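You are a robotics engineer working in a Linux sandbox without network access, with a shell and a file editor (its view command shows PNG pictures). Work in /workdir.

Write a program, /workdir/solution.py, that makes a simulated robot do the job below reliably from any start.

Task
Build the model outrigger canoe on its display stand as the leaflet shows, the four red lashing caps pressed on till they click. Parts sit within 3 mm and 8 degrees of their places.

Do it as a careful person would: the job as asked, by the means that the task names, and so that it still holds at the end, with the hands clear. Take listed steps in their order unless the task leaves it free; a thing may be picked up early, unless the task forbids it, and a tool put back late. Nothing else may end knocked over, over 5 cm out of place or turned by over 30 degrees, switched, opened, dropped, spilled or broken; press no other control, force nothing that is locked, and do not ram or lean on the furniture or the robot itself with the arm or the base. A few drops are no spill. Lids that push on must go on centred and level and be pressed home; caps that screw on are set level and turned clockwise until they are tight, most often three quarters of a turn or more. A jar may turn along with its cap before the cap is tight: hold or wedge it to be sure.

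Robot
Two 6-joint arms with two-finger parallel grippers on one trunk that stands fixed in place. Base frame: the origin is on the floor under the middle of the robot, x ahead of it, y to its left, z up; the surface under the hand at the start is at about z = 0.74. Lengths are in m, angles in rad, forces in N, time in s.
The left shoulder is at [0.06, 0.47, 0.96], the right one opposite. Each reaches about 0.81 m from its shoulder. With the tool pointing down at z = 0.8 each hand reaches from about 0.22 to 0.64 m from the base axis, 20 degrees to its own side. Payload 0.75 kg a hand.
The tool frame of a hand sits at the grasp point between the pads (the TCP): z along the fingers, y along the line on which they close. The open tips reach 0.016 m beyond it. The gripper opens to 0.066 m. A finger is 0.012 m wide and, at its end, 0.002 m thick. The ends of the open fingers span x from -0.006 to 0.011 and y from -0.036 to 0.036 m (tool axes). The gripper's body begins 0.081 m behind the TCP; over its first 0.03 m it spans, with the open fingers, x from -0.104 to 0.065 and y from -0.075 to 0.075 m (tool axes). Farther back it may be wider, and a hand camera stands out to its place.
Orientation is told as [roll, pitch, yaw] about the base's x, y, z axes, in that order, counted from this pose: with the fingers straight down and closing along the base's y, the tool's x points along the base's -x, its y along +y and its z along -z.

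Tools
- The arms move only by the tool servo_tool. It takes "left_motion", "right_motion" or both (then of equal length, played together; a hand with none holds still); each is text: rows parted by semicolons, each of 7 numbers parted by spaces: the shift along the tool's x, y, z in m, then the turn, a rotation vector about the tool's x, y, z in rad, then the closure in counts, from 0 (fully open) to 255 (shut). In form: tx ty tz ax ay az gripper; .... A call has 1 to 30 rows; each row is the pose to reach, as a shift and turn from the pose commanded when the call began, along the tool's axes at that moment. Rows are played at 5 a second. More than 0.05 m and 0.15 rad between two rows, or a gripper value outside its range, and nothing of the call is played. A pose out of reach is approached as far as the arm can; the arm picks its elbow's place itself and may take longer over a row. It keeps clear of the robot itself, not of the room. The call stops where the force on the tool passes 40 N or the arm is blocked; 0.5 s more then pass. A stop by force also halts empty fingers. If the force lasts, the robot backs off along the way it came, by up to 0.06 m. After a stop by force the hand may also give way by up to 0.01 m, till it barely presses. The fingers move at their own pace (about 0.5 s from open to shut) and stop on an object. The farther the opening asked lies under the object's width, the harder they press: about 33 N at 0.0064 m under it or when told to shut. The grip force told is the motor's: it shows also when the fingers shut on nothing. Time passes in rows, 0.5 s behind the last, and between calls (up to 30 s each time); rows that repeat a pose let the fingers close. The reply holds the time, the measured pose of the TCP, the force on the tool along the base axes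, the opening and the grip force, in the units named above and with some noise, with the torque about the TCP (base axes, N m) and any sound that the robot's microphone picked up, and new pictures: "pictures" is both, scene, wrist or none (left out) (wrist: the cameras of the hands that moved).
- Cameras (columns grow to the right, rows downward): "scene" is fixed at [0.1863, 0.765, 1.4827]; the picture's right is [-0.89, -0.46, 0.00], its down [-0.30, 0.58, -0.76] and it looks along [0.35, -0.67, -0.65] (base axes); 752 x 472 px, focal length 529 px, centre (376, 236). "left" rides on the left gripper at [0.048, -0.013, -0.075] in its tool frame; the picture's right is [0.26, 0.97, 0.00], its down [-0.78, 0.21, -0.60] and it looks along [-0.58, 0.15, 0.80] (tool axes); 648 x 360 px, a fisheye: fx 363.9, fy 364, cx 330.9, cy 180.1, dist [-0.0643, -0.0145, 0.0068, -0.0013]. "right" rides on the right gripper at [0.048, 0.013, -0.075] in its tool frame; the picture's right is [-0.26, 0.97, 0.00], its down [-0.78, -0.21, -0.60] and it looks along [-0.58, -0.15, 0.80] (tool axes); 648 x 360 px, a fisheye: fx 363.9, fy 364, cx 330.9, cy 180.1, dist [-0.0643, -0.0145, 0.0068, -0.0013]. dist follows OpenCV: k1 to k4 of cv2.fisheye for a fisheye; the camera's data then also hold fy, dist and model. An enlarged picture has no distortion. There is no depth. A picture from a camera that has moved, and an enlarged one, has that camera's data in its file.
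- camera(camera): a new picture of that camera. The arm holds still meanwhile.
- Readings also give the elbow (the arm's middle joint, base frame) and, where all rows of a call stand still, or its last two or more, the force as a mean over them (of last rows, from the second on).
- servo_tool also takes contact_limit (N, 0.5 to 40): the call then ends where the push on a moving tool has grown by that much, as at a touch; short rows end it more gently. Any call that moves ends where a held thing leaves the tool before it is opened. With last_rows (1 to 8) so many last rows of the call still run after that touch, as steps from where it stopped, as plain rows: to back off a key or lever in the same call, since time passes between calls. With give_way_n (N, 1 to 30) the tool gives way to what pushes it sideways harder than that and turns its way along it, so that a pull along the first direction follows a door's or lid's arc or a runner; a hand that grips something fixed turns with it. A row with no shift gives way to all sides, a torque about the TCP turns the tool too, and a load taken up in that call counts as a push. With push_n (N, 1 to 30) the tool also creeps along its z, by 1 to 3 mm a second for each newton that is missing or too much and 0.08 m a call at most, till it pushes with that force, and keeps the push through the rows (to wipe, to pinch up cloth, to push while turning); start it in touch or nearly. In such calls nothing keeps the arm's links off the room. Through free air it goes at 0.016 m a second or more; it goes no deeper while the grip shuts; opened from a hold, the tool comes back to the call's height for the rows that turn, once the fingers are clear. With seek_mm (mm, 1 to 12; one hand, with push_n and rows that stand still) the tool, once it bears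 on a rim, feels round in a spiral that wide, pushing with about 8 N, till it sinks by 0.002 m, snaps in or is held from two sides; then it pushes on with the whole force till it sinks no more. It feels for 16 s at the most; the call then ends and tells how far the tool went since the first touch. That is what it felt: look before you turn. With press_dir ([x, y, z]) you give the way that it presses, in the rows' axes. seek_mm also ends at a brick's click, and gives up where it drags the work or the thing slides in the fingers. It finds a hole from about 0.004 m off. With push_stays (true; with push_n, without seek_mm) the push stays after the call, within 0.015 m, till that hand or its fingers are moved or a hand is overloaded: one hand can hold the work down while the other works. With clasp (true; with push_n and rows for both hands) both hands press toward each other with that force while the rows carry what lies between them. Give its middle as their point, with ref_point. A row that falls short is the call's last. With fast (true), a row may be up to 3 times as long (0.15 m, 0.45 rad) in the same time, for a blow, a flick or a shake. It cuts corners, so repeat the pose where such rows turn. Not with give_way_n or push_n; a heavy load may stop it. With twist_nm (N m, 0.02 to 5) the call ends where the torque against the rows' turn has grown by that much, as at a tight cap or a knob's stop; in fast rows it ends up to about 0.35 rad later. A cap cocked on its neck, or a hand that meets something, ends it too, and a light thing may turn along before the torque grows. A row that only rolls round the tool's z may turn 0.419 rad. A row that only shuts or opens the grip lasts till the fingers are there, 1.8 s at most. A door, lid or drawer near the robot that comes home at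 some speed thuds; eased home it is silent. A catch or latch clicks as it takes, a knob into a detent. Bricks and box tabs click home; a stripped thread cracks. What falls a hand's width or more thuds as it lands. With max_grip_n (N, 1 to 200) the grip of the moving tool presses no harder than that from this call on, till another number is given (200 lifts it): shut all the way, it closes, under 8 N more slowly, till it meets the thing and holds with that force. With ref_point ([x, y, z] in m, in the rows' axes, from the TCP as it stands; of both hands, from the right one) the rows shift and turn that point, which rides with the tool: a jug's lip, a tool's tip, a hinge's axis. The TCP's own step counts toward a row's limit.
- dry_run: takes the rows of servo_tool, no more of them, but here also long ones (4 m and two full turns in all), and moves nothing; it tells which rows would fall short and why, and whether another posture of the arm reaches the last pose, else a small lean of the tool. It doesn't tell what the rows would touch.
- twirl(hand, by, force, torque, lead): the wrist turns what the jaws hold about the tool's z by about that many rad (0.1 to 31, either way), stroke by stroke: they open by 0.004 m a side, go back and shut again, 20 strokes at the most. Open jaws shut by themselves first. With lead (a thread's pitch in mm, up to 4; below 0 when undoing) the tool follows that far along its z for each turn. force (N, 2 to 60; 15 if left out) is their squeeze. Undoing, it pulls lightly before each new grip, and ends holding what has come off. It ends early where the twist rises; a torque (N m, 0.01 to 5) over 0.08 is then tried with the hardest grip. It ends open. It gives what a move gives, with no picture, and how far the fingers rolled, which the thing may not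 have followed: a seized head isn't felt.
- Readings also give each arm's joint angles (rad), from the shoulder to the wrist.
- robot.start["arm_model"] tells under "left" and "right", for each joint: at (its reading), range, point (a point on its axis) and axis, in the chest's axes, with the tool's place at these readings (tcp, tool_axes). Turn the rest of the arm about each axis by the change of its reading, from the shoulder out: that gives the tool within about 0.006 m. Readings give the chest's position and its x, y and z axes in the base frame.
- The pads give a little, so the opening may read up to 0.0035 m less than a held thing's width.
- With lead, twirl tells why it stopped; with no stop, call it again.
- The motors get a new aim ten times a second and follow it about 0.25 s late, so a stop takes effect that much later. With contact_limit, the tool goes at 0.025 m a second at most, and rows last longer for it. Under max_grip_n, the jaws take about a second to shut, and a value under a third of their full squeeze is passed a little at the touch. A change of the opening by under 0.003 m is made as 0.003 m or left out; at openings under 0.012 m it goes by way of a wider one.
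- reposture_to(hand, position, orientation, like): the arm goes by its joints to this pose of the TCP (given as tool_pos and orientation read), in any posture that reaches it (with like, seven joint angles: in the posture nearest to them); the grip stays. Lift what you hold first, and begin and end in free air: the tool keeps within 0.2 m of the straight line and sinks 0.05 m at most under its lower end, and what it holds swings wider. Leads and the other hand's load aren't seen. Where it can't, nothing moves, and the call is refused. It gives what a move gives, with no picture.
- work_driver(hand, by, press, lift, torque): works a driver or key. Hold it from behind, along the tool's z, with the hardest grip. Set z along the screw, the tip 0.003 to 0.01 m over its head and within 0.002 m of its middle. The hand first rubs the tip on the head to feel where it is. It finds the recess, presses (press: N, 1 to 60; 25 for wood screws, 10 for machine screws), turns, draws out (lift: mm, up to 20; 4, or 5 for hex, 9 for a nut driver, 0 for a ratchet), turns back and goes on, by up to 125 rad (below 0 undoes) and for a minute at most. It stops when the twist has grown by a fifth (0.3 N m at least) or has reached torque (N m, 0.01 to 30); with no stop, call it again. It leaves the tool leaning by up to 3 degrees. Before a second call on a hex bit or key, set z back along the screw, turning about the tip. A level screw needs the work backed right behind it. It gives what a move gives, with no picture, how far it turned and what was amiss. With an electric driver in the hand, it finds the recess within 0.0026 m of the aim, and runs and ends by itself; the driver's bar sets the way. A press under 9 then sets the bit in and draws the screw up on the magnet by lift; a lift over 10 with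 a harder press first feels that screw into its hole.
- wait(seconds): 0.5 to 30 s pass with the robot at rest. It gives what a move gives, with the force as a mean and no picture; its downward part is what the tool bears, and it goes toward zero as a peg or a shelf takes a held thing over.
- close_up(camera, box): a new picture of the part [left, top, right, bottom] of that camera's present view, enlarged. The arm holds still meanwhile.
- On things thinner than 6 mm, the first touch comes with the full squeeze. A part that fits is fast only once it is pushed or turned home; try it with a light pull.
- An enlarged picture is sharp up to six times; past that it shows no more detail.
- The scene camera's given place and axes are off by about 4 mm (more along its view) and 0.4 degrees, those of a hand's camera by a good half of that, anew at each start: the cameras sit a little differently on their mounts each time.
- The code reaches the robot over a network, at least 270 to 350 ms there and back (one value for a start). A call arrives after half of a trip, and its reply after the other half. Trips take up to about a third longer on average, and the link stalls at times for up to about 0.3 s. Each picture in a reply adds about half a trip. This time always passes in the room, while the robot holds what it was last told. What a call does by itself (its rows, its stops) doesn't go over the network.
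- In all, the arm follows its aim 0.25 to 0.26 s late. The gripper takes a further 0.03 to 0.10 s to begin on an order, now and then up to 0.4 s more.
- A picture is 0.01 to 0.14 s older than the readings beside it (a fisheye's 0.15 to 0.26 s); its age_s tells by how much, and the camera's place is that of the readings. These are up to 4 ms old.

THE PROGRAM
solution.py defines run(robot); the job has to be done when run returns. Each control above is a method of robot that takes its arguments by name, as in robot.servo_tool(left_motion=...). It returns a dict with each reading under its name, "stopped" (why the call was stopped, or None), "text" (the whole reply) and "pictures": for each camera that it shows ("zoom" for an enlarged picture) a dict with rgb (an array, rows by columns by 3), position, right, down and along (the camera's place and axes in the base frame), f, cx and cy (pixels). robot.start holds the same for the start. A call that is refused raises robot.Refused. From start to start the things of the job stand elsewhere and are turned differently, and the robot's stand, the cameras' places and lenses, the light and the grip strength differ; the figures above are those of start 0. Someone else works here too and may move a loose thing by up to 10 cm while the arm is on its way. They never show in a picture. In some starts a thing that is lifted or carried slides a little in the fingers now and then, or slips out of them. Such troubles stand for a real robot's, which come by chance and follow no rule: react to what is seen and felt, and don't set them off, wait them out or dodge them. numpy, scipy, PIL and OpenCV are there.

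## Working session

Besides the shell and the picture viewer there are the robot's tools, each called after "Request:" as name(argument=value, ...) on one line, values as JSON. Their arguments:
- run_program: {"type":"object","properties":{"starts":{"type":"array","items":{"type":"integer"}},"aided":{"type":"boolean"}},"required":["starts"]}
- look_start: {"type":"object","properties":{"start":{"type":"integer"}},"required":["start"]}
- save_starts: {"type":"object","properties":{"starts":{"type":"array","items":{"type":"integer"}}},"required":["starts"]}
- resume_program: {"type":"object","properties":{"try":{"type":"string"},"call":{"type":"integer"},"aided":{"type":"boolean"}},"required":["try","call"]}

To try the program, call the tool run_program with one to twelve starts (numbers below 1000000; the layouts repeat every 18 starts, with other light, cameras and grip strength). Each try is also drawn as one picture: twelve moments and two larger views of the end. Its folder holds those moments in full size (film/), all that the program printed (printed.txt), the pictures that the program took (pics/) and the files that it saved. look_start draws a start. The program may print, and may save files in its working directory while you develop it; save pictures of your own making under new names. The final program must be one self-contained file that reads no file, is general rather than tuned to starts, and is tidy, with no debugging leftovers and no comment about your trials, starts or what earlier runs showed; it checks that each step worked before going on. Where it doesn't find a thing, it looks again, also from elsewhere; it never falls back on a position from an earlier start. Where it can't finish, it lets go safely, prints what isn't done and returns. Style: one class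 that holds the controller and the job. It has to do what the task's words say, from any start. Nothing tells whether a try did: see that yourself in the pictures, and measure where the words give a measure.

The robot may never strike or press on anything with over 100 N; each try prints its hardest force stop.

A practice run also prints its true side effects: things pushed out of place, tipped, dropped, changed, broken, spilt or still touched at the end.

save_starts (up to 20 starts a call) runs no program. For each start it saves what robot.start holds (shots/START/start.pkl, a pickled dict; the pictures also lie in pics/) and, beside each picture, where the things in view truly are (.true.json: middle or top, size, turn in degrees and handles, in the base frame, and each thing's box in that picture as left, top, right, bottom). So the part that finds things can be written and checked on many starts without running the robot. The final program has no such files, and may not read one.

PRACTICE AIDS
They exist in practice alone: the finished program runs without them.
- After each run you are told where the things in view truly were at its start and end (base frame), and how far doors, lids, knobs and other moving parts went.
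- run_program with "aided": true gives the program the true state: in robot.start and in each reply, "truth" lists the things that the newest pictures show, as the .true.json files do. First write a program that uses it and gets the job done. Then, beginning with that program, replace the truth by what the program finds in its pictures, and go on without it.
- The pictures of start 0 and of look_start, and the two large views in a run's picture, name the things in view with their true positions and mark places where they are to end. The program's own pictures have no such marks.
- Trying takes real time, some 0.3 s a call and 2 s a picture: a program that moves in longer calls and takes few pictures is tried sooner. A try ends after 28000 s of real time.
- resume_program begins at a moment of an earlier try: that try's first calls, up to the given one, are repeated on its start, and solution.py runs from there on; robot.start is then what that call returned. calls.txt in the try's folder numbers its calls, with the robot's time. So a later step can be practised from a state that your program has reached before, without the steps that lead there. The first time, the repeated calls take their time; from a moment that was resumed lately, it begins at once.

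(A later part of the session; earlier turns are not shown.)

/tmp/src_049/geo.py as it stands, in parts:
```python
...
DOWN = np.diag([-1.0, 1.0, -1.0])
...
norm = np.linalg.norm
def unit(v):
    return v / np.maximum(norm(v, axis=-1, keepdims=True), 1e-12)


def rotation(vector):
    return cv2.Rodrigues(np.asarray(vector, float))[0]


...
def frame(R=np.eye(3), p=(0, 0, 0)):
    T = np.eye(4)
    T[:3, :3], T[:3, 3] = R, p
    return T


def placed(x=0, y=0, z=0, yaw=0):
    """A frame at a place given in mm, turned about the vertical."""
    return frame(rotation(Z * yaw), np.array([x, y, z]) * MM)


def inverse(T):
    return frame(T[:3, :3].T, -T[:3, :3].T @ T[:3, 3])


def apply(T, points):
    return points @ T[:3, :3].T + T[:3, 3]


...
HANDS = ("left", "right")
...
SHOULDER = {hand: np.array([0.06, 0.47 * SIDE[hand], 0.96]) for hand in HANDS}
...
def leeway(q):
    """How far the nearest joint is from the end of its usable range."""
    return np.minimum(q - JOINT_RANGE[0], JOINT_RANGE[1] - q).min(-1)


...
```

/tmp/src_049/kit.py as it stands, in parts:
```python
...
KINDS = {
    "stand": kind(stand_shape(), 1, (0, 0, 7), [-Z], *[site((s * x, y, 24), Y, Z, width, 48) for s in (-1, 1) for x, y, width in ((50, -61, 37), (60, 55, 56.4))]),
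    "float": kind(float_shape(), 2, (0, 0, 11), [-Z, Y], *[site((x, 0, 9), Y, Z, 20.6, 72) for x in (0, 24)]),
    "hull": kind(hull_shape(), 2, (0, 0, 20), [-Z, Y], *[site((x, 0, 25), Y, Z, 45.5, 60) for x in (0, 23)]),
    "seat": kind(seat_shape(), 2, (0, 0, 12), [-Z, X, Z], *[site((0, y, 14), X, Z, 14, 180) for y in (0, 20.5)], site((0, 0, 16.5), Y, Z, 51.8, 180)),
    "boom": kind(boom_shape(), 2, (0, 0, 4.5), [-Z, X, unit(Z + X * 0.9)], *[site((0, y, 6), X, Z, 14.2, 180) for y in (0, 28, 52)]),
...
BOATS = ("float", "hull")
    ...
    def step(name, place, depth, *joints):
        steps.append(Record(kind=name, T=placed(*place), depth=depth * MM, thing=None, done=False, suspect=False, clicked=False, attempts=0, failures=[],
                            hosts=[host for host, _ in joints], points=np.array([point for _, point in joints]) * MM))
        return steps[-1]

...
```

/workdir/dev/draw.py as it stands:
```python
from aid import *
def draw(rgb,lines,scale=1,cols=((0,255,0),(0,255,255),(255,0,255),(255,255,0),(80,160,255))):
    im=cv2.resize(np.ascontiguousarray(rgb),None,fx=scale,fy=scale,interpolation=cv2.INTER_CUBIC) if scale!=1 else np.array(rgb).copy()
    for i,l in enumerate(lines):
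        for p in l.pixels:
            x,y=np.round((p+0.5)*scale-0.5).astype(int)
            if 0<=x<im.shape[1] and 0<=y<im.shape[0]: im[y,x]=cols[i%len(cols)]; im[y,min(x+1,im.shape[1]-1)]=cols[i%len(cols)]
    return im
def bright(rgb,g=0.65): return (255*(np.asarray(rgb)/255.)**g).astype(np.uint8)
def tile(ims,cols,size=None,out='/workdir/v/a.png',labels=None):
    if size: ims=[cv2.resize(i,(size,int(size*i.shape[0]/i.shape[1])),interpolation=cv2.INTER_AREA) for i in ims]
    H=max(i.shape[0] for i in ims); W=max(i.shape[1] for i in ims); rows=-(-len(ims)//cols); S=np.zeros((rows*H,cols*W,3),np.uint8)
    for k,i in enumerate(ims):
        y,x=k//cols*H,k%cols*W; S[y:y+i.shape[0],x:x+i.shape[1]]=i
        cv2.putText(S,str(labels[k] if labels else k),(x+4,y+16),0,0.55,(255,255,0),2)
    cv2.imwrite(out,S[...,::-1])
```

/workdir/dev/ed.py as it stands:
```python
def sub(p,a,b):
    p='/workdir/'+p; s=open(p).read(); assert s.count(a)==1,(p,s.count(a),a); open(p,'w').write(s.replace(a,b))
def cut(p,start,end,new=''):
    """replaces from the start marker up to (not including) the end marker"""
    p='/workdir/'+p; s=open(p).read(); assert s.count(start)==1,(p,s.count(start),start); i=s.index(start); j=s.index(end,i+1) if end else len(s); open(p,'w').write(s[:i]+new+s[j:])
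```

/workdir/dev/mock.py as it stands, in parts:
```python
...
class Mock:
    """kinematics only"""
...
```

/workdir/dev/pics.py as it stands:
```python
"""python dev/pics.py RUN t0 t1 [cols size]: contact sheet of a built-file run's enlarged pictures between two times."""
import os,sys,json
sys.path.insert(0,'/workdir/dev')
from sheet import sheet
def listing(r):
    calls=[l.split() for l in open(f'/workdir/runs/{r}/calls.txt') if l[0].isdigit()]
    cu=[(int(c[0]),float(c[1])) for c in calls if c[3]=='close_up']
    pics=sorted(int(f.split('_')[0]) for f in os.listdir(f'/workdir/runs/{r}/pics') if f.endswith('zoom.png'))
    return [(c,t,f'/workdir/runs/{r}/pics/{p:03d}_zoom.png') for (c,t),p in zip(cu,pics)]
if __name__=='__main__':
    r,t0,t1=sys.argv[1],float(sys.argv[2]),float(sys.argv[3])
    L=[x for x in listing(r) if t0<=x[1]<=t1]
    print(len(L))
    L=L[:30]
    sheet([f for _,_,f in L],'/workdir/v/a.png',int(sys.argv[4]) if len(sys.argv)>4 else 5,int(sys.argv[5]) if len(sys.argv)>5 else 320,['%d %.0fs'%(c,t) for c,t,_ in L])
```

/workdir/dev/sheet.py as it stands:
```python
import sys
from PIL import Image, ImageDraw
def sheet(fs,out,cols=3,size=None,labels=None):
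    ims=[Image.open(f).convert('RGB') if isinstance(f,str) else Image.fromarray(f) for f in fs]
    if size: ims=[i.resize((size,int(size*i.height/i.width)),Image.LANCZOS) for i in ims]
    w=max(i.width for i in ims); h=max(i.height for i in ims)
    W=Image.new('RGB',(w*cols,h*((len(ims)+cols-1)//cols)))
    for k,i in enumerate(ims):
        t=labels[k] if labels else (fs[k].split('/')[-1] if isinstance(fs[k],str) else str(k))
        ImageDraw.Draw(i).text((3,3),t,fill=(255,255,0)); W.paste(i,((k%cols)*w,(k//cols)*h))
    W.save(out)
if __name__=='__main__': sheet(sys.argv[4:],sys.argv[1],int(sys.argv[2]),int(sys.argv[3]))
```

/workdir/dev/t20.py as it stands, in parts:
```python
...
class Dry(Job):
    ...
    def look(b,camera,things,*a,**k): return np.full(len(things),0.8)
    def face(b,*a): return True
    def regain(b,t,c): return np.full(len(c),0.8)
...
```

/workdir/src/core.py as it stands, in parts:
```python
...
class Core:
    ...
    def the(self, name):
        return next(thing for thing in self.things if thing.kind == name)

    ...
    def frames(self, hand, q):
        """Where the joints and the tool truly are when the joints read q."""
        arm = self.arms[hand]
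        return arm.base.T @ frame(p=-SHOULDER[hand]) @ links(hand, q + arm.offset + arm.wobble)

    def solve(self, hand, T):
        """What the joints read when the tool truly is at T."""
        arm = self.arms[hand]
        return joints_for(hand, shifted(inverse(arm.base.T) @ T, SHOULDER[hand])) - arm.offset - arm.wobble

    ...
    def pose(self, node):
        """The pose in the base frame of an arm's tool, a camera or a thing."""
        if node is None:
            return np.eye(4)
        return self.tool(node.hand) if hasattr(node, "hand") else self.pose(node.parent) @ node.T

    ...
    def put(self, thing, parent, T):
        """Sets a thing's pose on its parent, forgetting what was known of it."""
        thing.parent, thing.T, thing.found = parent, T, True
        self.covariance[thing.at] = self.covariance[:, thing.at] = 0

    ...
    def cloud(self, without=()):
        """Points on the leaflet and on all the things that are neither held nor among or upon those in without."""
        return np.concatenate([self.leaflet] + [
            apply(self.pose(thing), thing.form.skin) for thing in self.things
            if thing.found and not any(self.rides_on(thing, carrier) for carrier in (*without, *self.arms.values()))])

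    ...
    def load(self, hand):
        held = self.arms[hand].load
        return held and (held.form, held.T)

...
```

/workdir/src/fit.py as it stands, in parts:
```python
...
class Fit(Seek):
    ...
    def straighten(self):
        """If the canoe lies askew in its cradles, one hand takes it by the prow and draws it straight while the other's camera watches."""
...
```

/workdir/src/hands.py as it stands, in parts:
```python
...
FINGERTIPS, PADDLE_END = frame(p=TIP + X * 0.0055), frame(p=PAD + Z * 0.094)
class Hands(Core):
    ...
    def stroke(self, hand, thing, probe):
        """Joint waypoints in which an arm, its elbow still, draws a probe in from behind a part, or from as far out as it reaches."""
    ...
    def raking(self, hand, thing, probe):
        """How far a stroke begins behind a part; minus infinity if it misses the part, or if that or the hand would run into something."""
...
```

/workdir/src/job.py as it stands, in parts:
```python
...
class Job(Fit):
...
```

```bash
cd /workdir && sed -n 356,402p src/fit.py && grep -n "straighten" src/*.py && head -c 300 solution.py && ls runs | tail -3
```

```text
            self.restore(memory)
            hold.thing.step.clicked &= self.clicks >= clicks
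            if self.arms[hand].load:
                self.open_and_leave(hand)

    def skew(self, camera):
        """Looks at how the hull lies in its cradles; gives its turn about the vertical."""
        stand, hull = self.the("stand"), self.steps[2]
        self.rock([0.3, 1, 0.3], [0.005, 0.002, 0.015])
        self.loosen(stand, [0.7, 0.7, 0.1], [0.001, 0.001, 0.003])
        scores = self.look(camera, [stand, hull.thing, self.the("float")])
        self.note("  skew", scores.round(2), self.rel(hull))
        if not (scores[:2] > FAIR).all():
            raise Setback("the hull can't be made out in its cradles")
        return heading(inverse(self.goal(hull)) @ self.pose(hull.thing))

    def straighten(self):
        """If the canoe lies askew in its cradles, one hand takes it by the prow and draws it straight while the other's camera watches."""
        prow, grasps = self.the("prow"), KINDS["prow"].grasps
        costs = {hand: self.stances("prow", self.pose(prow), hand, self.cloud([prow]), 0.01)[0] + [9 * (1 - abs(grasp.T[1, 1])) for grasp in grasps]
                 for hand in HANDS}
        hand = min(HANDS, key=lambda hand: costs[hand].min())
        grasp, keel, camera = grasps[costs[hand].argmin()], self.goal(self.steps[2]), self.arms[OTHER[hand]].camera
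        if np.isinf(costs[hand].min()):
            raise Setback("no way to take hold of the prow")
        busy = np.concatenate([self.arm_cloud(hand, self.solve(hand, self.pose(prow) @ grasp.T @ frame(p=-Z * back)), WIDEST) for back in (0, 0.05)])
        points = apply(keel, np.array([(x, y, 0.04) for x in (-0.15, 0, 0.15) for y in (-0.025, 0.025)]))
        self.retire(hand)
        self.peer(OTHER[hand], points, (0.28, 0.4), busy=busy, across=[keel[:3, 1], 0.6 * keel[:3, 0]], without=[self.the("hull")])
        if abs(self.skew(camera)) < ASKEW:
            return
        memory = self.remember()
        try:
            self.pick(prow, hand, grasp)
            for _ in range(4):
                turn = self.skew(camera)
                if abs(turn) < 0.003:
                    break
                self.haul(hand, shifted(self.tool(hand), keel[:3, 1] * np.clip(0.22 * turn, -4 * MM, 4 * MM)))
        finally:
            self.restore(memory)
            if self.arms[hand].load:
                self.open_and_leave(hand)
        if abs(self.skew(camera)) > ASKEW:
            raise Setback("the canoe still lies askew")

    def face(self, thing, views):
src/fit.py:372:    def straighten(self):
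src/job.py:304:                self.try_to(self.straighten, tries=3)
"""Builds the model outrigger canoe on its display stand.

The parts are found by laying the outlines of their known shapes on the cameras' pictures. One Kalman filter holds their
poses together with the errors of the arms and cameras. The stand is drawn within easy reach; then each part is taken
up058_start105
058_start106
058_start107
```

```bash
cd /workdir && export OMP_NUM_THREADS=1 OPENBLAS_NUM_THREADS=1; export PYTHONPATH=$PYTHONPATH:/workdir/dev
cd dev && sed -e 's/^    def face(b,\*a): return True/    def face(b,*a): return True\n    def skew(b,c):\n        super().skew(c); b.turns=getattr(b,"turns",[0.015,0.015,0.005,0.001,0.001]); ray=b.pose(b.the("stand"))[:3,:3].T@unit(b.middle(b.the("hull"))-b.pose(c)[:3,3]); b.out.append("skew %s %s %s"%(len(b.turns),c.name,ray.round(2))); return b.turns.pop(0)/' t20.py > t35.py && timeout 550 python t35.py 0,5,3 2>&1 | cut -c1-700
```

```text
0 87s sim 1067 [395.  14.] -90 undone 0 seat 2.75 R|boom 2.46 H|prow 6.45 H|prow 4.29 H|blind prow|stern 3.52 H|blind paddle|blind large_sail|small_sail 4.68 H|size small_sail True [0.1 0.9 0.5]|skew 5 right [-0.06  0.17 -0.98]|skew 4 right [-0.06  0.17 -0.98]|skew 3 right [-0.06  0.17 -0.98]|skew 2 right [-0.06  0.17 -0.98]|skew 1 right [-0.06  0.17 -0.98]
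5 83s sim 1221 [390. -14.] 90 undone 0 park seat|boom 3.73 R|askew boom 0.7|park large_sail|prow 2.93 H|size large_sail True [0.4 0.9 0.1]|prow 7.61 R|askew prow -0.3|prow 3.76 H|paddle 3.61 H|size paddle True [0.5 0.7 0.5]|large_sail 6.04 H|size large_sail True [0.9 0.4 0.1]|large_sail 3.93 H|size large_sail True [0.1 1.  0.1]|skew 5 left [-0.04  0.13 -0.99]|skew 4 left [-0.04  0.13 -0.99]|skew 3 left [-0.04  0.13 -0.99]|skew 2 left [-0.04  0.13 -0.99]|skew 1 left [-0.04  0.13 -0.99]
At 1174 s: out of the right hand's reach
At 1174 s: out of the right hand's reach
At 1174 s: out of the right hand's reach
At 1174 s: out of the right hand's reach
At 1174 s: out of the right hand's reach
At 1174 s: out of the right hand's reach
At 1174 s: out of the right hand's reach
At 1174 s: out of the right hand's reach
At 1201 s: out of the right hand's reach
At 1201 s: out of the right hand's reach
At 1201 s: out of the right hand's reach
At 1201 s: out of the right hand's reach
At 1201 s: out of the right hand's reach
At 1201 s: out of the right hand's reach
At 1201 s: out of the right hand's reach
At 1201 s: out of the right hand's reach
At 1233 s: out of the right hand's reach
At 1233 s: out of the right hand's reach
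At 1233 s: out of the right hand's reach
At 1233 s: out of the right hand's reach
At 1233 s: out of the right hand's reach
At 1233 s: out of the right hand's reach
At 1233 s: out of the right hand's reach
At 1233 s: out of the right hand's reach
3 104s sim 1261 [385.  30.] -90 undone 1 park cap|park boom|seat 5.78 R|askew seat 0.3|boom 2.53 H|park small_sail|park large_sail|prow 3.57 H|size large_sail True [0.1 1.  0.2]|prow 2.53 H|size small_sail True [0.2 1.  0. ]|prow 6.86 H|prow 3.74 H|stern 3.42 H|blind paddle|large_sail 3.96 H|size large_sail True [0.2 0.8 0.5]|rake small_sail right 0.016 0.115|SETBACK Setback("out of the right hand's reach")
```

```bash
cd /workdir && export OMP_NUM_THREADS=1 OPENBLAS_NUM_THREADS=1; export PYTHONPATH=$PYTHONPATH:/workdir/dev; (cd dev; timeout 400 python t35.py 3 v 2>&1 | grep -v "insp\|down\|trimmed\|sighted\|review" | tail -90 | head -60 | cut -c1-200); sed -n 470,650p src/hands.py
```

```text
----- 18 paddle
plan 0.33 left [ 0.  0. 50.] [ 0.  0. -1.] None
grip paddle left 6.4 6.4
----- 19 large_sail
plan 3.96 right [ 0.  0. 37.] [-0.    -0.995  0.105] handover
grip large_sail right 10.3 10.3
grip large_sail left 9.3 9.3
plan 1.74 left [ 0.  0. 75.] [ 0.866  0.    -0.5  ] None
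----- 20 small_sail
rake small_sail right 0.016 0.11463608265184629
SETBACK Setback("out of the right hand's reach")
At 1174 s: out of the right hand's reach
rake small_sail right 0.016 0.11463608265184629
SETBACK Setback("out of the right hand's reach")
At 1174 s: out of the right hand's reach
rake small_sail right 0.016 0.11463608265184629
SETBACK Setback("out of the right hand's reach")
At 1174 s: out of the right hand's reach
rake small_sail right 0.016 0.11463608265184629
SETBACK Setback("out of the right hand's reach")
At 1174 s: out of the right hand's reach
rake small_sail right 0.016 0.11463608265184629
SETBACK Setback("out of the right hand's reach")
At 1174 s: out of the right hand's reach
rake small_sail right 0.016 0.11463608265184629
SETBACK Setback("out of the right hand's reach")
At 1174 s: out of the right hand's reach
rake small_sail right 0.016 0.11463608265184629
SETBACK Setback("out of the right hand's reach")
At 1174 s: out of the right hand's reach
rake small_sail right 0.016 0.11463608265184629
SETBACK Setback("out of the right hand's reach")
At 1174 s: out of the right hand's reach
recheck float
recheck hull
----- 20 small_sail
rake small_sail right 0.016 0.11463608265184629
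SETBACK Setback("out of the right hand's reach")
At 1201 s: out of the right hand's reach
rake small_sail right 0.016 0.11463608265184629
SETBACK Setback("out of the right hand's reach")
At 1201 s: out of the right hand's reach
rake small_sail right 0.016 0.11463608265184629
SETBACK Setback("out of the right hand's reach")
At 1201 s: out of the right hand's reach
rake small_sail right 0.016 0.11463608265184629
SETBACK Setback("out of the right hand's reach")
At 1201 s: out of the right hand's reach
rake small_sail right 0.016 0.11463608265184629
SETBACK Setback("out of the right hand's reach")
At 1201 s: out of the right hand's reach
rake small_sail right 0.016 0.11463608265184629
SETBACK Setback("out of the right hand's reach")
At 1201 s: out of the right hand's reach
rake small_sail right 0.016 0.11463608265184629
SETBACK Setback("out of the right hand's reach")
At 1201 s: out of the right hand's reach
rake small_sail right 0.016 0.11463608265184629
SETBACK Setback("out of the right hand's reach")
At 1201 s: out of the right hand's reach
    def set_aside(self, hand, keep_out=np.zeros((0, 3))):
        """Puts the held part down on a free spot of the table; if the hand can't lean as far as that takes, the part is left to tip over."""
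        thing, points, width = self.arms[hand].load, self.cloud(), self.arms[hand].grasp.width
        spots, costs = self.free_spots(thing, points, keep_out)
        costs, level = costs + 3 * norm(spots[:, :2, 3] - [0.4, 0.25 * SIDE[hand]], axis=1), spots @ inverse(thing.T)
        upright = unit(np.cross(level[:, :3, 2], -Z)) * np.arccos(np.clip(-level[:, 2, 2:3], -1, 1))
        for share in (0, 0.15, 0.3, 0.6, 1):
            tools = level.copy()
            tools[:, :3, :3] = Rotation.from_rotvec(share * upright).as_matrix() @ level[:, :3, :3]
            tools = self.grounded(hand, tools)
            totals = costs + self.awkwardness(hand, tools, width) + 150 * np.maximum(0, (tools - level)[:, 2, 3] - 5 * MM)
            for i in np.argsort(totals)[:60]:
                if np.isfinite(totals[i] + self.tightness(hand, tools[i], width, points)):
                    return self.put_down(hand, tools[i] @ thing.T)
        raise Setback("no place to put the %s down" % thing.kind)

    def ground(self, points, without=None):
        """The height of the table, the stand's board or a rack under these points."""
        height = TABLE + 0 * points[..., 0]
        for thing in self.things:
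            if thing.kind in TOPS and thing.found and thing is not without:
                over = (np.abs(apply(inverse(self.pose(thing)), points)[..., :2]) < TOPS[thing.kind][:2]).all(-1)
                height = np.where(over, TABLE + TOPS[thing.kind][2], height)
        return height

    def resting(self, thing):
        """The pose at rest on the ground that is nearest to a thing's own."""
        spec, W = KINDS[thing.kind], self.pose(thing)
        rest = max((rest @ turn for rest in spec.rests for turn in spec.turns), key=lambda rest: rest[2, :3] @ W[2, :3])
        yaw = heading(frame(swing(W[:3, :3] @ rest[2, :3], Z) @ W[:3, :3] @ rest[:3, :3].T))
        weight = apply(W, spec.weight_at)
        return frame(rotation(Z * yaw), [*weight[:2], self.ground(weight, thing)]) @ rest

    def lay(self, thing, shift, turn, about=None):
        """Takes it that a thing has come to rest on the table, near its present pose."""
        self.put(thing, None, self.resting(thing))
        self.loosen(thing, [shift, shift, 0.2], [0.002, 0.002, turn], about)

    def fetch(self, thing, finish, most=3):
        """Gets hold of a part, changing the grasp up to so many times; gives the hand."""
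        for changes in np.minimum((3, 2, 2, 1, 1, 0), most):
            if not hasattr(thing.parent, "hand"):
                self.uncover(thing)
            cost, hold = self.plan(thing, finish, changes)
            self.note("plan %.2f" % cost, hold.hand, hold.grasp.point * 1e3, hold.grasp.T[:3, 2], hold.change and ("handover" if hold.change.taker else "relay"))
            if np.isinf(cost) and hasattr(thing.parent, "hand") and most:
                self.set_aside(thing.parent.hand)
                continue
            if np.isinf(cost):
                break
            if hasattr(thing.parent, "hand"):
                self.rename(thing, KINDS[thing.kind].turns[self.nearest_grasp(thing)[1]])
            else:
                seated = thing.parent and self.height(thing.step) < thing.step.depth
                self.rename(thing, hold.turn)
                self.pick(thing, hold.hand, hold.grasp, hold.askew)
                if seated:
                    self.draw_out(thing.step, hold.hand)
                self.slide(hold.hand, shifted(self.tool(hold.hand), Z * (0.015 if seated else 0.035)))
            if not hold.change:
                return hold.hand
            if hold.change.taker:
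                self.carry(hold.hand, hold.change.T)
                self.rename(thing, hold.change.turn)
                self.loosen_grip(hold.hand)
                self.pick(thing, OTHER[hold.hand], hold.change.taker)
                self.slide(hold.hand, self.tool(hold.hand) @ frame(p=-Z * 0.03), 0.1)
                self.retire(hold.hand)
            else:
                self.put_down(hold.hand, hold.change.T)
        raise Setback("no way to take the %s to its place" % thing.kind)

    def poke_poses(self, hand, point, points):
        """Poses in which the shut fingertips rest on a point from above; the best first, each with its cost."""
        turns = self.random.uniform([-np.pi, -0.8, -0.5], [np.pi, 0.8, 0.5], (800, 3)) * np.c_[np.ones(800), self.random.random((800, 2)) ** 0.7]
        tools = np.array([frame(rotation(Z * yaw) @ rotation([roll, lean, 0]) @ DOWN, point) for yaw, lean, roll in turns])
        tools = np.array([T @ frame(p=np.array([-3.5 + np.clip(T[2, 0] * 15, -3, 3), 0, -16]) * MM) for T in tools])
        costs = self.awkwardness(hand, tools, 0)
        for i in np.argsort(costs)[:np.isfinite(costs).sum()]:
            if self.clearance(hand, self.solve(hand, shifted(tools[i], Z * 0.012)), points, 0) > 8 * MM:
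                yield costs[i], tools[i]

    def stroke(self, hand, thing, probe):
        """Joint waypoints in which an arm, its elbow still, draws a probe in from behind a part, or from as far out as it reaches."""
        skin, weight = (apply(self.pose(thing), points) for points in (thing.form.skin, KINDS[thing.kind].weight_at))
        out, path = unit((weight - SHOULDER[hand]) * [1, 1, 0]), []
        beyond = ((skin - weight) @ out)[np.abs((skin - weight) @ np.cross(Z, out)) < 0.008].max(initial=0) + 0.01 + 0.1 * (probe[2, 3] - TIP[2])
        spots = np.r_[weight[:2], self.ground(weight) - 2 * MM] + np.outer(beyond - np.arange(0, 0.2, 0.002), out)
        for lean in np.linspace(0.85, 0.45, 6):
            R = rotation(Z * math.atan2(out[1], out[0])) @ rotation(Y * -lean) @ DOWN
            joints = self.solve(hand, np.array([frame(R, spot) for spot in spots]) @ inverse(probe))
            elbow = path[0][2] if path else joints[np.argmax(leeway(joints) > -0.025), 2]
            path.append(np.array([np.interp(elbow, joints[:, 2], column) for column in joints.T]))
        return path

    def raking(self, hand, thing, probe):
        """How far a stroke begins behind a part; minus infinity if it misses the part, or if that or the hand would run into something."""
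        skin, points = apply(self.pose(thing), thing.form.skin), self.cloud([thing])
        tools = [self.frames(hand, q)[-1] for q in self.stroke(hand, thing, probe)]
        first, last = (tools[0] @ probe)[:3, 3], (tools[-1] @ probe)[:3, 3]
        way, solid = (last - first) * [0.8, 0.8, 0], cKDTree(points[np.abs(points[:, 2] - skin[:, 2].min() - 0.016) < 0.014, :2])
        gaps, behind = [solid.query((skin[::3] + share * way)[:, :2])[0].min() for share in np.linspace(0, 1, 6)], (skin - first) @ unit(way)
        clear = min(self.clearance(hand, self.solve(hand, shifted(T, Z * 0.014)), points, 0) for T in tools) > 6 * MM
        return behind.mean() if clear and min(gaps) > min(gaps[0] - MM, 0.004) and behind.mean() > 0 and np.ptp(skin[:, 2]) < 0.055 else -np.inf

    def rake(self, thing):
        """Draws a low part that can't be grasped where it lies toward a shoulder, with the shut fingertips or else with a paddle."""
        paddle = next((other for other in self.loose() if other.kind == "paddle" and np.isfinite(self.access(other)[0])), None)
        for probe in (FINGERTIPS, PADDLE_END)[:1 + bool(paddle)]:
            behind, hand = max((self.raking(hand, thing, probe), hand) for hand in self.free_hands())
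            if np.isfinite(behind):
                break
        else:
            raise Setback("no way to take the %s" % thing.kind)
        self.note("rake", thing.kind, hand, probe[2, 3], behind)
        if probe is PADDLE_END:
            lengthwise = np.array([grasp.T[2, 2] < -0.99 and not grasp.spins for grasp in KINDS["paddle"].grasps])
            self.fetch(paddle, {side: np.where(lengthwise & (side == hand), 0, np.inf) for side in HANDS})
            probe = frame(swing(Z, -paddle.T[:3, 2]), apply(paddle.T, Z * -6 * MM))
        path, height = self.stroke(hand, thing, probe), np.ptp(apply(self.pose(thing), thing.form.skin)[:, 2]) + 0.016
        tools = [self.frames(hand, q)[-1] for q in (path[0] - np.eye(6)[1] * height / 0.7, path[0], path[-1])]
        self.make_room(hand, tools, self.load(hand))
        self.travel(hand, tools[0], 0)
        self.sighted(self.arms[hand].camera, thing)
        path = self.stroke(hand, thing, probe)
        self.play(hand, path[:1], 0.04, learn=False)
        self.play(hand, path[1:], 0.04, learn=False)
        self.slide(hand, shifted(self.tool(hand), Z * (height + 0.02)))
        thing.T = shifted(thing.T, ((tools[2] - tools[1]) @ probe)[:3, 3] * [0.6, 0.6, 0])
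        self.forget(thing, fallen=True)
        if self.arms[hand].load:
            self.park(paddle, thing.seen_at + circle(0, 0, 0, 70) * MM)
        raise Setback("the %s has been drawn nearer" % thing.kind)

    def uncover(self, thing):
        """Puts aside the loose parts that keep the hands from a thing."""
        while np.isinf(self.access(thing)[0]):
            loose = sorted((other for other in self.loose() if other is not thing and not other.blocked),
                           key=lambda other: norm(self.middle(other) - self.middle(thing)) - other.form.radius)[:5]
            for count in (1, 2, 3):
                cost, group = min([(self.access(thing, group)[0] + sum(other.form.radius for other in group) / 0.06, group)
                                   for group in itertools.combinations(loose, count)], key=lambda option: option[0], default=(np.inf, ()))
                if np.isfinite(cost):
                    break
            else:
                if thing.parent:
                    raise Setback("no way to take the %s off" % thing.kind)
                self.rake(thing)
            thing.blocked, middle = True, self.middle(thing)
            try:
                self.park(min(group, key=lambda other: self.access(other)[0]), middle + circle(0, 0, 0, 70) * MM)
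            finally:
                thing.blocked = False

    def loose(self):
        return [thing for thing in self.things if thing.found and thing.parent is None and KINDS[thing.kind].grasps and thing.kind != "stand"]

    def parking(self, thing, keep_out):
        """For each hand and grasp, the cost of putting a part down on a free spot of the table."""
        spec = KINDS[thing.kind]
        spots, costs = self.free_spots(thing, self.cloud([thing]), keep_out)
        tools = raised(spots[np.argsort(costs)[:80], None, None] @ spec.tools, spec.widths)
        if len(tools) < 3:
            raise Setback("no place to put the %s down" % thing.kind)
        return {hand: np.sort(self.awkwardness(hand, tools, spec.widths).min(2), 0)[:3].mean(0) for hand in HANDS}

    def park(self, thing, keep_out):
        """Moves a part to a free spot of the table."""
        self.note("park", thing.kind)
        self.set_aside(self.fetch(thing, self.parking(thing, keep_out)), keep_out)

    @staticmethod
    def distrust(step, hand):
        """For each grasp, a cost for its being like one with which the part did not go in."""
        tools = KINDS[step.kind].tools
        return sum(3 * (norm(tools[..., :3, :] - T[:3], axis=(-2, -1)).min(1) < 0.6) for side, T in step.failures if side == hand)

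    def finishing(self, step, thing):
        points = self.cloud([thing])
        return {hand: 1.5 * self.stances(step.kind, self.goal(step), hand, points, step.depth + 0.02)[0] + self.leverage(step)
                + self.blindness(step, hand) + self.distrust(step, hand) for hand in HANDS}
```

```bash
cd /workdir && export OMP_NUM_THREADS=1 OPENBLAS_NUM_THREADS=1; export PYTHONPATH=$PYTHONPATH:/workdir/dev; grep -c "" runs/050_start75/log.txt; grep -n "park\|rake\|SETBACK" runs/050_start75/log.txt | cut -c1-150; grep -l "park small_sail\|park large_sail" runs/0[45]*/log.txt; grep -n "def free_spots" -A24 src/*.py | cut -d- -f3- | cut -c1-200; cat dev/top.py; python - <<'E'
import pickle,numpy as np
a,b=pickle.load(open('/tmp/dry3.pkl','rb'))
for k,W in b:
    if 'sail' in k or 'rack' in k or k in('stand','rail'): print(k,W[:3,3].round(3),W[:3,2].round(2),W[:3,0].round(2))
E
```

```text
528
85:[111 183s] park cap
92:[125 213s] park boom
331:[676 1276s] park small_sail
332:[676 1276s] park large_sail
runs/041_start59/log.txt
runs/041_start60/log.txt
runs/046_start56/log.txt
runs/046_start57/log.txt
runs/046_start62/log.txt
runs/050_start74/log.txt
runs/050_start75/log.txt
runs/050_start78/log.txt
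runs/050_start80/log.txt
runs/050_start87/log.txt
runs/050_start89/log.txt
runs/057_start95/log.txt
src/hands.py:162:    def free_spots(self, thing, points, keep_out=np.zeros((0, 3))):
        """Poses in which the part could be put down on the table, with a cost for each."""
        spec, (near, far, right, left) = KINDS[thing.kind], self.table
        low = cKDTree(np.concatenate([points[::3], keep_out[::3]])[:, :2])
        upright = spec.rests[0][2, 2] > 0.999
        for count in (700, 4000):
            poses = np.array([placed(x, y, TABLE / MM, yaw) @ rest for rest in spec.rests[:2] + spec.rests[:1]
                              for x, y, yaw in self.random.uniform([near / MM, right / MM, 0], [far / MM, left / MM, 7], (count, 3))])
            outline = thinned(spec.form.skin, 40) @ poses[:, :2, :3].transpose(0, 2, 1) + poses[:, None, :2, 3]
            room = np.minimum(low.query(outline, distance_upper_bound=0.06)[0].min(1), 0.06)
            free = ((outline > [near + 0.025, right]) & (outline < [far, left])).all((1, 2)) & (room > 0.018)
            if free.sum() > 40:
                break
        return poses[free], ((0.06 - room) / 0.04 + (poses[:, 2, 2] < 0.999) * 1.5 * upright)[free]

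    def pair_gap(self, spec, hand, mine, theirs):
        """The gap between the two grippers when they hold one part, the grasps given by their flat indices."""
        key = (mine, theirs)[::SIDE[hand]]
        if key not in spec.gaps:
            (A, a), (B, b) = [(spec.tools.reshape(-1, 4, 4)[i], spread_for(spec.widths[i // len(spec.turns), 0])) for i in key]
            spec.gaps[key] = -1 if A[:3, 2] @ B[:3, 2] > 0.55 or norm(apply(A, PAD) - apply(B, PAD)) < 0.018 else min(
                gripper_gap("left", apply(inverse(A) @ B, gripper_points("right", b, 5)), a),
                gripper_gap("right", apply(inverse(B) @ A, gripper_points("left", a, 5)), b))
        return spec.gaps[key]

"""top view of believed things"""
from draw import *
COL={'stand':(60,150,220),'hull':(170,60,50),'float':(220,200,140),'cap':(255,0,0),'platform':(200,190,60),'boom':(220,130,40)}
def top(things,extra=(),k=0.36):
    im=np.full((int(640*k),int(1320*k),3),70,np.uint8); px=lambda P:np.c_[(660-P[:,1]*1e3)*k,(800-P[:,0]*1e3)*k].astype(np.int32)
    for x in range(200,800,100): cv2.line(im,(0,int((800-x)*k)),(9999,int((800-x)*k)),(90,90,90))
    cv2.line(im,(int(660*k),0),(int(660*k),999),(90,90,90))
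    for name,W in things:
        for l in KINDS[name].form.lumps: cv2.fillConvexPoly(im,cv2.convexHull(px(apply(W,l))),COL.get(name,(150,150,150) if name in TOPS else (255,255,255)))
    for W in extra: cv2.polylines(im,[px(apply(W,np.array([[0,0,0],*oblong(-150,150,-87,87,0),[-150,-87,0]])*MM))],False,(0,255,0),1)
    return im
def found(k):
    import glob
    fs=[f for f in sorted(glob.glob('/workdir/runs/*_start*/layout.pkl')) if int(f.split('start')[1].split('/')[0])%18==k]; L=layout(k,lambda n:KINDS[n].form)
    if not fs: return L
    F=[(n,W) for n,W,f in pickle.load(open(fs[-1],'rb')) if f]
    return F+[(n,W) for n,W in L if n in('prow','drum') and not any(m==n for m,_ in F)]
if __name__=='__main__': tile([top(found(k)) for k in range(18)],3)
stand [0.385 0.03  0.74 ] [0. 0. 1.] [ 0. -1.  0.]
post_rack [0.519 0.452 0.74 ] [-0.  0.  1.] [-0.  1. -0.]
sail_rack [0.619 0.477 0.74 ] [-0. -0.  1.] [-0.  1.  0.]
paddle_rack [0.443 0.462 0.74 ] [-0.  0.  1.] [ 0. -1.  0.]
large_sail [0.44  0.158 0.786] [-0.  0.  1.] [ 0. -1.  0.]
small_sail [ 0.482 -0.231  0.746] [ 0.56  0.83 -0.02] [ 0.83 -0.56 -0.01]
rail [ 0.596 -0.296  0.74 ] [-0. -0.  1.] [-0.  1.  0.]
```

```bash
cd /workdir && export OMP_NUM_THREADS=1 OPENBLAS_NUM_THREADS=1; export PYTHONPATH=$PYTHONPATH:/workdir/dev; grep -n "JOINT_RANGE =" -A2 src/*.py; grep -n "def leeway" -A5 src/geo.py; cat > dev/t36.py <<'E'
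import os; os.chdir('/tmp')
from mock import *
from job import *
b=Job(Mock(3))
a,L=pickle.load(open('/tmp/dry3.pkl','rb')); L=list(L)
for t in b.things:
    i=next((i for i,(m,W) in enumerate(L) if m==t.kind),None)
    if i is not None: b.put(t,None,L.pop(i)[1])
t=b.the('small_sail'); np.set_printoptions(precision=2,suppress=True)
for h in HANDS:
    print(h,b.raking(h,t,FINGERTIPS))
    for q in b.stroke(h,t,FINGERTIPS): print(q,round(leeway(q),2),(b.frames(h,q)[-1]@FINGERTIPS)[:3,3])
t=b.the('seat')
for r in np.arange(0.3,0.76,0.05):
    b.put(t,None,placed((0.06+r*0.9)*1e3,(-0.47+r*0.436)*1e3,740)); P=b.stroke('right',t,FINGERTIPS); T=[(b.frames('right',q)[-1]@FINGERTIPS)[:3,3] for q in P]
    print(round(r,2),np.array([leeway(q) for q in P]),P[0],'way',round(norm(T[-1]-T[0]),3),'z',np.array(T)[:,2].round(3).tolist())
E
cd dev; python t36.py
```

```text
src/geo.py:103:JOINT_RANGE = np.array([[-2.0, -1.7, 0.47, -2.9, 0.22, -2.98], [2.0, 1.19, 3.0, 2.9, 2.16, 2.98]])
src/geo.py-104-# With the elbow bent less than this, the joints' friction can read as a collision.
src/geo.py-105-STRETCHED = 0.92
144:def leeway(q):
145-    """How far the nearest joint is from the end of its usable range."""
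146-    return np.minimum(q - JOINT_RANGE[0], JOINT_RANGE[1] - q).min(-1)
147-
148-
149-def legs(a, b):
left -inf
[ 0.91  1.21  0.78 -0.    0.3  -0.  ] -0.02 [ 0.51 -0.11  0.74]
[0.91 1.19 0.78 0.   0.4  0.  ] 0.0 [ 0.5  -0.1   0.74]
[0.91 1.17 0.78 0.   0.5  0.  ] 0.02 [ 0.5  -0.09  0.74]
[0.91 1.15 0.78 0.   0.6  0.  ] 0.04 [ 0.49 -0.08  0.74]
[ 0.91  1.14  0.78 -0.    0.69  0.  ] 0.05 [ 0.48 -0.07  0.74]
[ 0.91  1.13  0.78  0.    0.79 -0.  ] 0.06 [ 0.47 -0.05  0.74]
right 0.11463608265184656
[ 0.56  1.07  1.07  0.    0.15 -0.  ] -0.07 [ 0.65 -0.1   0.74]
[ 0.56  1.05  1.07  0.    0.25 -0.  ] 0.03 [ 0.64 -0.1   0.74]
[ 0.56  1.03  1.07  0.    0.35 -0.  ] 0.13 [ 0.63 -0.11  0.74]
[ 0.56  1.01  1.07  0.    0.45 -0.  ] 0.18 [ 0.62 -0.12  0.74]
[ 0.56  1.    1.07 -0.    0.54 -0.  ] 0.19 [ 0.61 -0.12  0.74]
[ 0.56  0.98  1.07  0.    0.64 -0.  ] 0.21 [ 0.6  -0.13  0.74]
0.3 [-0.24 -0.24 -0.24 -0.24 -0.24 -0.16] [ 0.45  0.55  2.74 -3.14  1.   -3.14] way 0.158 z [0.738, 0.738, 0.738, 0.738, 0.738, 0.725]
0.35 [-0.24 -0.24 -0.16 -0.24 -0.24 -0.16] [ 0.45  0.54  2.57  3.14  0.82 -3.14] way 0.072 z [0.738, 0.738, 0.716, 0.738, 0.738, 0.736]
0.4 [-0.24 -0.24 -0.24 -0.24 -0.24 -0.16] [0.45 0.56 2.4  3.14 0.67 3.14] way 0.066 z [0.738, 0.738, 0.738, 0.738, 0.738, 0.737]
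0.45 [-0.24 -0.24 -0.24 -0.03 -0.24 -0.2 ] [0.45 0.61 2.21 3.14 0.53 3.14] way 0.063 z [0.738, 0.738, 0.738, 0.736, 0.738, 0.738]
0.5 [-0.24 -0.24 -0.16 -0.24 -0.19 -0.09] [ 0.45  0.67  2.02 -3.14  0.4   3.14] way 0.064 z [0.738, 0.738, 0.738, 0.738, 0.738, 0.738]
0.55 [-0.24 -0.24 -0.24 -0.17 -0.07  0.03] [ 0.45  0.75  1.8  -3.14  0.27  3.14] way 0.065 z [0.738, 0.738, 0.738, 0.738, 0.738, 0.738]
0.6 [-0.24 -0.24 -0.13 -0.03  0.06  0.16] [ 0.45  0.85  1.56 -3.14  0.12  3.14] way 0.065 z [0.738, 0.738, 0.738, 0.738, 0.738, 0.738]
0.65 [-0.18 -0.08  0.02  0.12  0.22  0.3 ] [ 0.45  0.98  1.28  0.    0.04 -0.  ] way 0.066 z [0.738, 0.738, 0.738, 0.738, 0.738, 0.738]
0.7 [0.02 0.05 0.07 0.09 0.11 0.12] [0.45 1.16 0.89 0.   0.24 0.  ] way 0.066 z [0.738, 0.738, 0.738, 0.738, 0.738, 0.738]
0.75 [-0.02  0.01  0.02  0.04  0.06  0.07] [ 0.45  1.21  0.79  0.    0.3  -0.  ] way 0.066 z [0.738, 0.738, 0.738, 0.738, 0.738, 0.738]
```

```bash
cd /workdir && export OMP_NUM_THREADS=1 OPENBLAS_NUM_THREADS=1; export PYTHONPATH=$PYTHONPATH:/workdir/dev; python - <<'E'
from ed import *
sub('src/hands.py','''        out, path = unit((weight - SHOULDER[hand]) * [1, 1, 0]), []
''','''        out = unit((weight - SHOULDER[hand]) * [1, 1, 0])
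''')
sub('src/hands.py','''        for lean in np.linspace(0.85, 0.45, 6):
            R = rotation(Z * math.atan2(out[1], out[0])) @ rotation(Y * -lean) @ DOWN
            joints = self.solve(hand, np.array([frame(R, spot) for spot in spots]) @ inverse(probe))
            elbow = path[0][2] if path else joints[np.argmax(leeway(joints) > -0.025), 2]
            path.append(np.array([np.interp(elbow, joints[:, 2], column) for column in joints.T]))
        return path
''','''        for first in np.linspace(0.85, 0.25, 7):
            path = []
            for lean in np.linspace(first, first - 0.4, 6):
                R = rotation(Z * math.atan2(out[1], out[0])) @ rotation(Y * -lean) @ DOWN
                joints = self.solve(hand, np.array([frame(R, spot) for spot in spots]) @ inverse(probe))
                elbow = path[0][2] if path else joints[np.argmax(leeway(joints) > -0.025), 2]
                path.append(np.array([np.interp(elbow, joints[:, 2], column) for column in joints.T]))
            if min(map(leeway, path)) > -0.03:
                break
        return path
''')
sub('src/hands.py','''        tools = [self.frames(hand, q)[-1] for q in self.stroke(hand, thing, probe)]
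        first, last''','''        tools = [self.frames(hand, q)[-1] for q in self.stroke(hand, thing, probe) if leeway(q) > -0.03]
        if len(tools) < 6:
            return -np.inf
        first, last''')
sub('src/hands.py','''    def set_aside(self, hand, keep_out=np.zeros((0, 3))):
        """Puts the held part down on a free spot of the table; if the hand can't lean as far as that takes, the part is left to tip over."""
        thing, points, width = self.arms[hand].load, self.cloud(), self.arms[hand].grasp.width
''','''    def foreseen(self, thing):
        """Points on the parts that will have been put on the hull and the stand when a thing's own turn comes."""
        earlier = itertools.takewhile(lambda step: step.kind != thing.kind, self.steps[3:] * (self.steps[2].done and thing.kind not in BOATS))
        return [apply(self.pose(self.the("stand")) @ step.T, KINDS[step.kind].form.skin) for step in earlier if not step.done]

    def set_aside(self, hand, keep_out=np.zeros((0, 3))):
        """Puts the held part down on a free spot of the table; if the hand can't lean as far as that takes, the part is left to tip over."""
        thing, width = self.arms[hand].load, self.arms[hand].grasp.width
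        points = np.concatenate([self.cloud(), *self.foreseen(thing)])
''')
E
cd dev; python t36.py | tail -19 | cut -c1-170; (timeout 560 python t35.py 3,21,39,5 > /tmp/a.txt 2>&1 &  timeout 560 python t35.py 57,2,6,8 > /tmp/b.txt 2>&1; wait); cut -c1-600 /tmp/a.txt /tmp/b.txt | sed 's/|skew.*//'
```

```text
[ 0.91  1.14  0.78 -0.    0.69  0.  ] 0.05 [ 0.48 -0.07  0.74]
[ 0.91  1.13  0.78  0.    0.79 -0.  ] 0.06 [ 0.47 -0.05  0.74]
right 0.11463608265535921
[0.56 1.1  0.96 0.   0.33 0.  ] 0.09 [ 0.65 -0.1   0.74]
[ 0.56  1.08  0.96  0.    0.43 -0.  ] 0.11 [ 0.64 -0.1   0.74]
[ 0.56  1.06  0.96  0.    0.53 -0.  ] 0.13 [ 0.63 -0.11  0.74]
[ 0.56  1.05  0.96  0.    0.63 -0.  ] 0.14 [ 0.62 -0.12  0.74]
[0.56 1.04 0.96 0.   0.72 0.  ] 0.15 [ 0.6  -0.13  0.74]
[ 0.56  1.03  0.96  0.    0.81 -0.  ] 0.16 [ 0.59 -0.13  0.74]
0.3 [-0.05  0.04  0.12  0.2   0.28  0.35] [ 0.45  0.33  2.39  0.    0.17 -0.  ] way 0.086 z [0.738, 0.738, 0.738, 0.738, 0.738, 0.738]
0.35 [0.05 0.14 0.23 0.31 0.38 0.45] [0.45 0.42 2.2  0.   0.27 0.  ] way 0.086 z [0.738, 0.738, 0.738, 0.738, 0.738, 0.738]
0.4 [-0.    0.09  0.18  0.27  0.35  0.43] [0.45 0.49 2.08 0.   0.22 0.  ] way 0.085 z [0.738, 0.738, 0.738, 0.738, 0.738, 0.738]
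0.45 [0.11 0.2  0.29 0.38 0.46 0.54] [0.45 0.59 1.87 0.   0.33 0.  ] way 0.085 z [0.738, 0.738, 0.738, 0.738, 0.738, 0.738]
0.5 [0.07 0.16 0.26 0.34 0.43 0.51] [0.45 0.67 1.73 0.   0.29 0.  ] way 0.083 z [0.738, 0.738, 0.738, 0.738, 0.738, 0.738]
0.55 [0.03 0.13 0.22 0.31 0.4  0.48] [0.45 0.76 1.58 0.   0.25 0.  ] way 0.081 z [0.738, 0.738, 0.738, 0.738, 0.738, 0.738]
0.6 [0.   0.1  0.2  0.29 0.38 0.39] [ 0.45  0.87  1.4   0.    0.22 -0.  ] way 0.077 z [0.738, 0.738, 0.738, 0.738, 0.738, 0.738]
0.65 [-0.01  0.09  0.19  0.25  0.26  0.27] [ 0.45  0.99  1.18  0.    0.21 -0.  ] way 0.072 z [0.738, 0.738, 0.738, 0.738, 0.738, 0.738]
0.7 [0.02 0.05 0.07 0.09 0.11 0.12] [0.45 1.16 0.89 0.   0.24 0.  ] way 0.066 z [0.738, 0.738, 0.738, 0.738, 0.738, 0.738]
0.75 [-0.02  0.01  0.02  0.04  0.06  0.07] [ 0.45  1.21  0.79  0.    0.3  -0.  ] way 0.066 z [0.738, 0.738, 0.738, 0.738, 0.738, 0.738]
3 108s sim 1281 [385.  30.] -90 undone 0 park cap|park boom|seat 5.78 R|askew seat 0.3|boom 2.53 H|park small_sail|park large_sail|prow 3.57 H|size large_sail True [0.1 1.  0.2]|prow 2.53 H|size small_sail True [0.2 1.  0. ]|prow 6.81 H|prow 3.59 H|stern 3.43 H|blind paddle|large_sail 3.89 H|size large_sail True [0.7 0.5 0.6]|small_sail 5.76 H|size small_sail True [0.5 0.8 0.1]|small_sail 3.36 H|size small_sail True [0.3 1.  0.1]
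21 95s sim 1336 [385.  30.] -90 undone 0 park cap|park boom|seat 5.77 R|askew seat 0.3|boom 2.54 H|park small_sail|park large_sail|prow 3.54 H|size large_sail True [0.2 0.9 0.3]|prow 2.53 H|size small_sail True [0.1 1.  0.1]|prow 6.79 H|prow 3.61 H|stern 3.44 H|blind paddle|large_sail 4.35 H|size large_sail True [0.6 0.5 0.6]|small_sail 5.94 H|size small_sail True [0.4 0.9 0.1]|small_sail 3.36 H
39 100s sim 1303 [385.  30.] -90 undone 0 park cap|park boom|seat 5.78 R|askew seat 0.3|boom 2.54 H|park small_sail|park large_sail|prow 3.55 H|size large_sail True [0.2 0.9 0.2]|prow 2.54 H|size small_sail True [0. 1. 0.]|prow 6.75 H|prow 3.60 H|stern 3.46 H|blind paddle|large_sail 3.89 H|size large_sail True [0.8 0.5 0.4]|small_sail 5.79 H|size small_sail True [0.7 0.7 0.2]|small_sail 3.28 H|size small_sail True [0.2 1.  0.1]
5 81s sim 1221 [390. -14.] 90 undone 0 park seat|boom 3.73 R|askew boom 0.7|park large_sail|prow 2.93 H|size large_sail True [0.4 0.9 0.1]|prow 7.61 R|askew prow -0.3|prow 3.76 H|paddle 3.61 H|size paddle True [0.5 0.7 0.5]|large_sail 6.04 H|size large_sail True [0.9 0.4 0.1]|large_sail 3.93 H|size large_sail True [0.1 1.  0.1]
57 107s sim 1305 [385.  30.] -90 undone 0 park cap|park boom|seat 5.77 R|askew seat 0.3|boom 2.55 H|park small_sail|park large_sail|prow 3.56 H|size large_sail True [0.1 1.  0.3]|prow 2.53 H|size small_sail True [0.1 1.  0.1]|prow 6.77 H|prow 3.72 H|stern 3.43 H|blind paddle|large_sail 3.89 H|size large_sail True [0.8 0.6 0.2]|small_sail 5.70 H|size small_sail True [0.8 0.6 0.2]|small_sail 3.41 H|size small_sail True [0.3 0.8 0.6]
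2 88s sim 1266 [385.  26.] -90 undone 0 seat 2.70 R|boom 2.71 H|park small_sail|park large_sail|drum 3.02 H|size large_sail True [0.1 0.9 0.4]|drum 2.51 H|size small_sail True [0.1 1.  0.1]|prow 5.87 H|prow 3.60 H|stern 3.51 H|blind paddle|large_sail 3.90 H|size large_sail True [1.  0.2 0. ]|small_sail 5.60 H|size small_sail True [1.  0.1 0.2]|small_sail 3.44 H|size small_sail True [0.3 0.9 0.3]
6 91s sim 1181 [385. -17.] -90 undone 0 park seat|park tiki|park small_sail|drum 2.31 H|size small_sail True [0.2 1.  0. ]|prow 5.78 H|prow 3.60 H|stern 3.51 H|paddle 4.11 H|size paddle True [0.3 0.9 0.3]|small_sail 6.46 H|size small_sail True [0.6 0.8 0.2]|small_sail 3.39 H|size small_sail True [0.1 1.  0. ]
8 94s sim 1244 [396. -22.] -90 undone 0 park small_sail|park large_sail|drum 2.80 H|size large_sail True [0.1 1.  0.1]|drum 2.50 H|size small_sail True [0.3 0.9 0.2]|prow 5.99 H|prow 3.59 H|stern 3.49 H|paddle 3.65 H|size paddle True [0.6 0.2 0.7]|large_sail 3.94 H|size large_sail True [0.6 0.8 0.1]|small_sail 8.00 R|small_sail 5.77 H|size small_sail True [0.1 0.9 0.4]|small_sail 3.30 H|size small_sail True [0.3 0.8 0.5]
```

```bash
cd /workdir && printf "import sys; sys.path.insert(0,'/workdir/dev')\nfrom exp6 import run\n" > solution.py && pgrep -fa "t35|t20" ; python dev/build.py /tmp/check.py
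```

```text
dups set() lines 3098 longest 182
```

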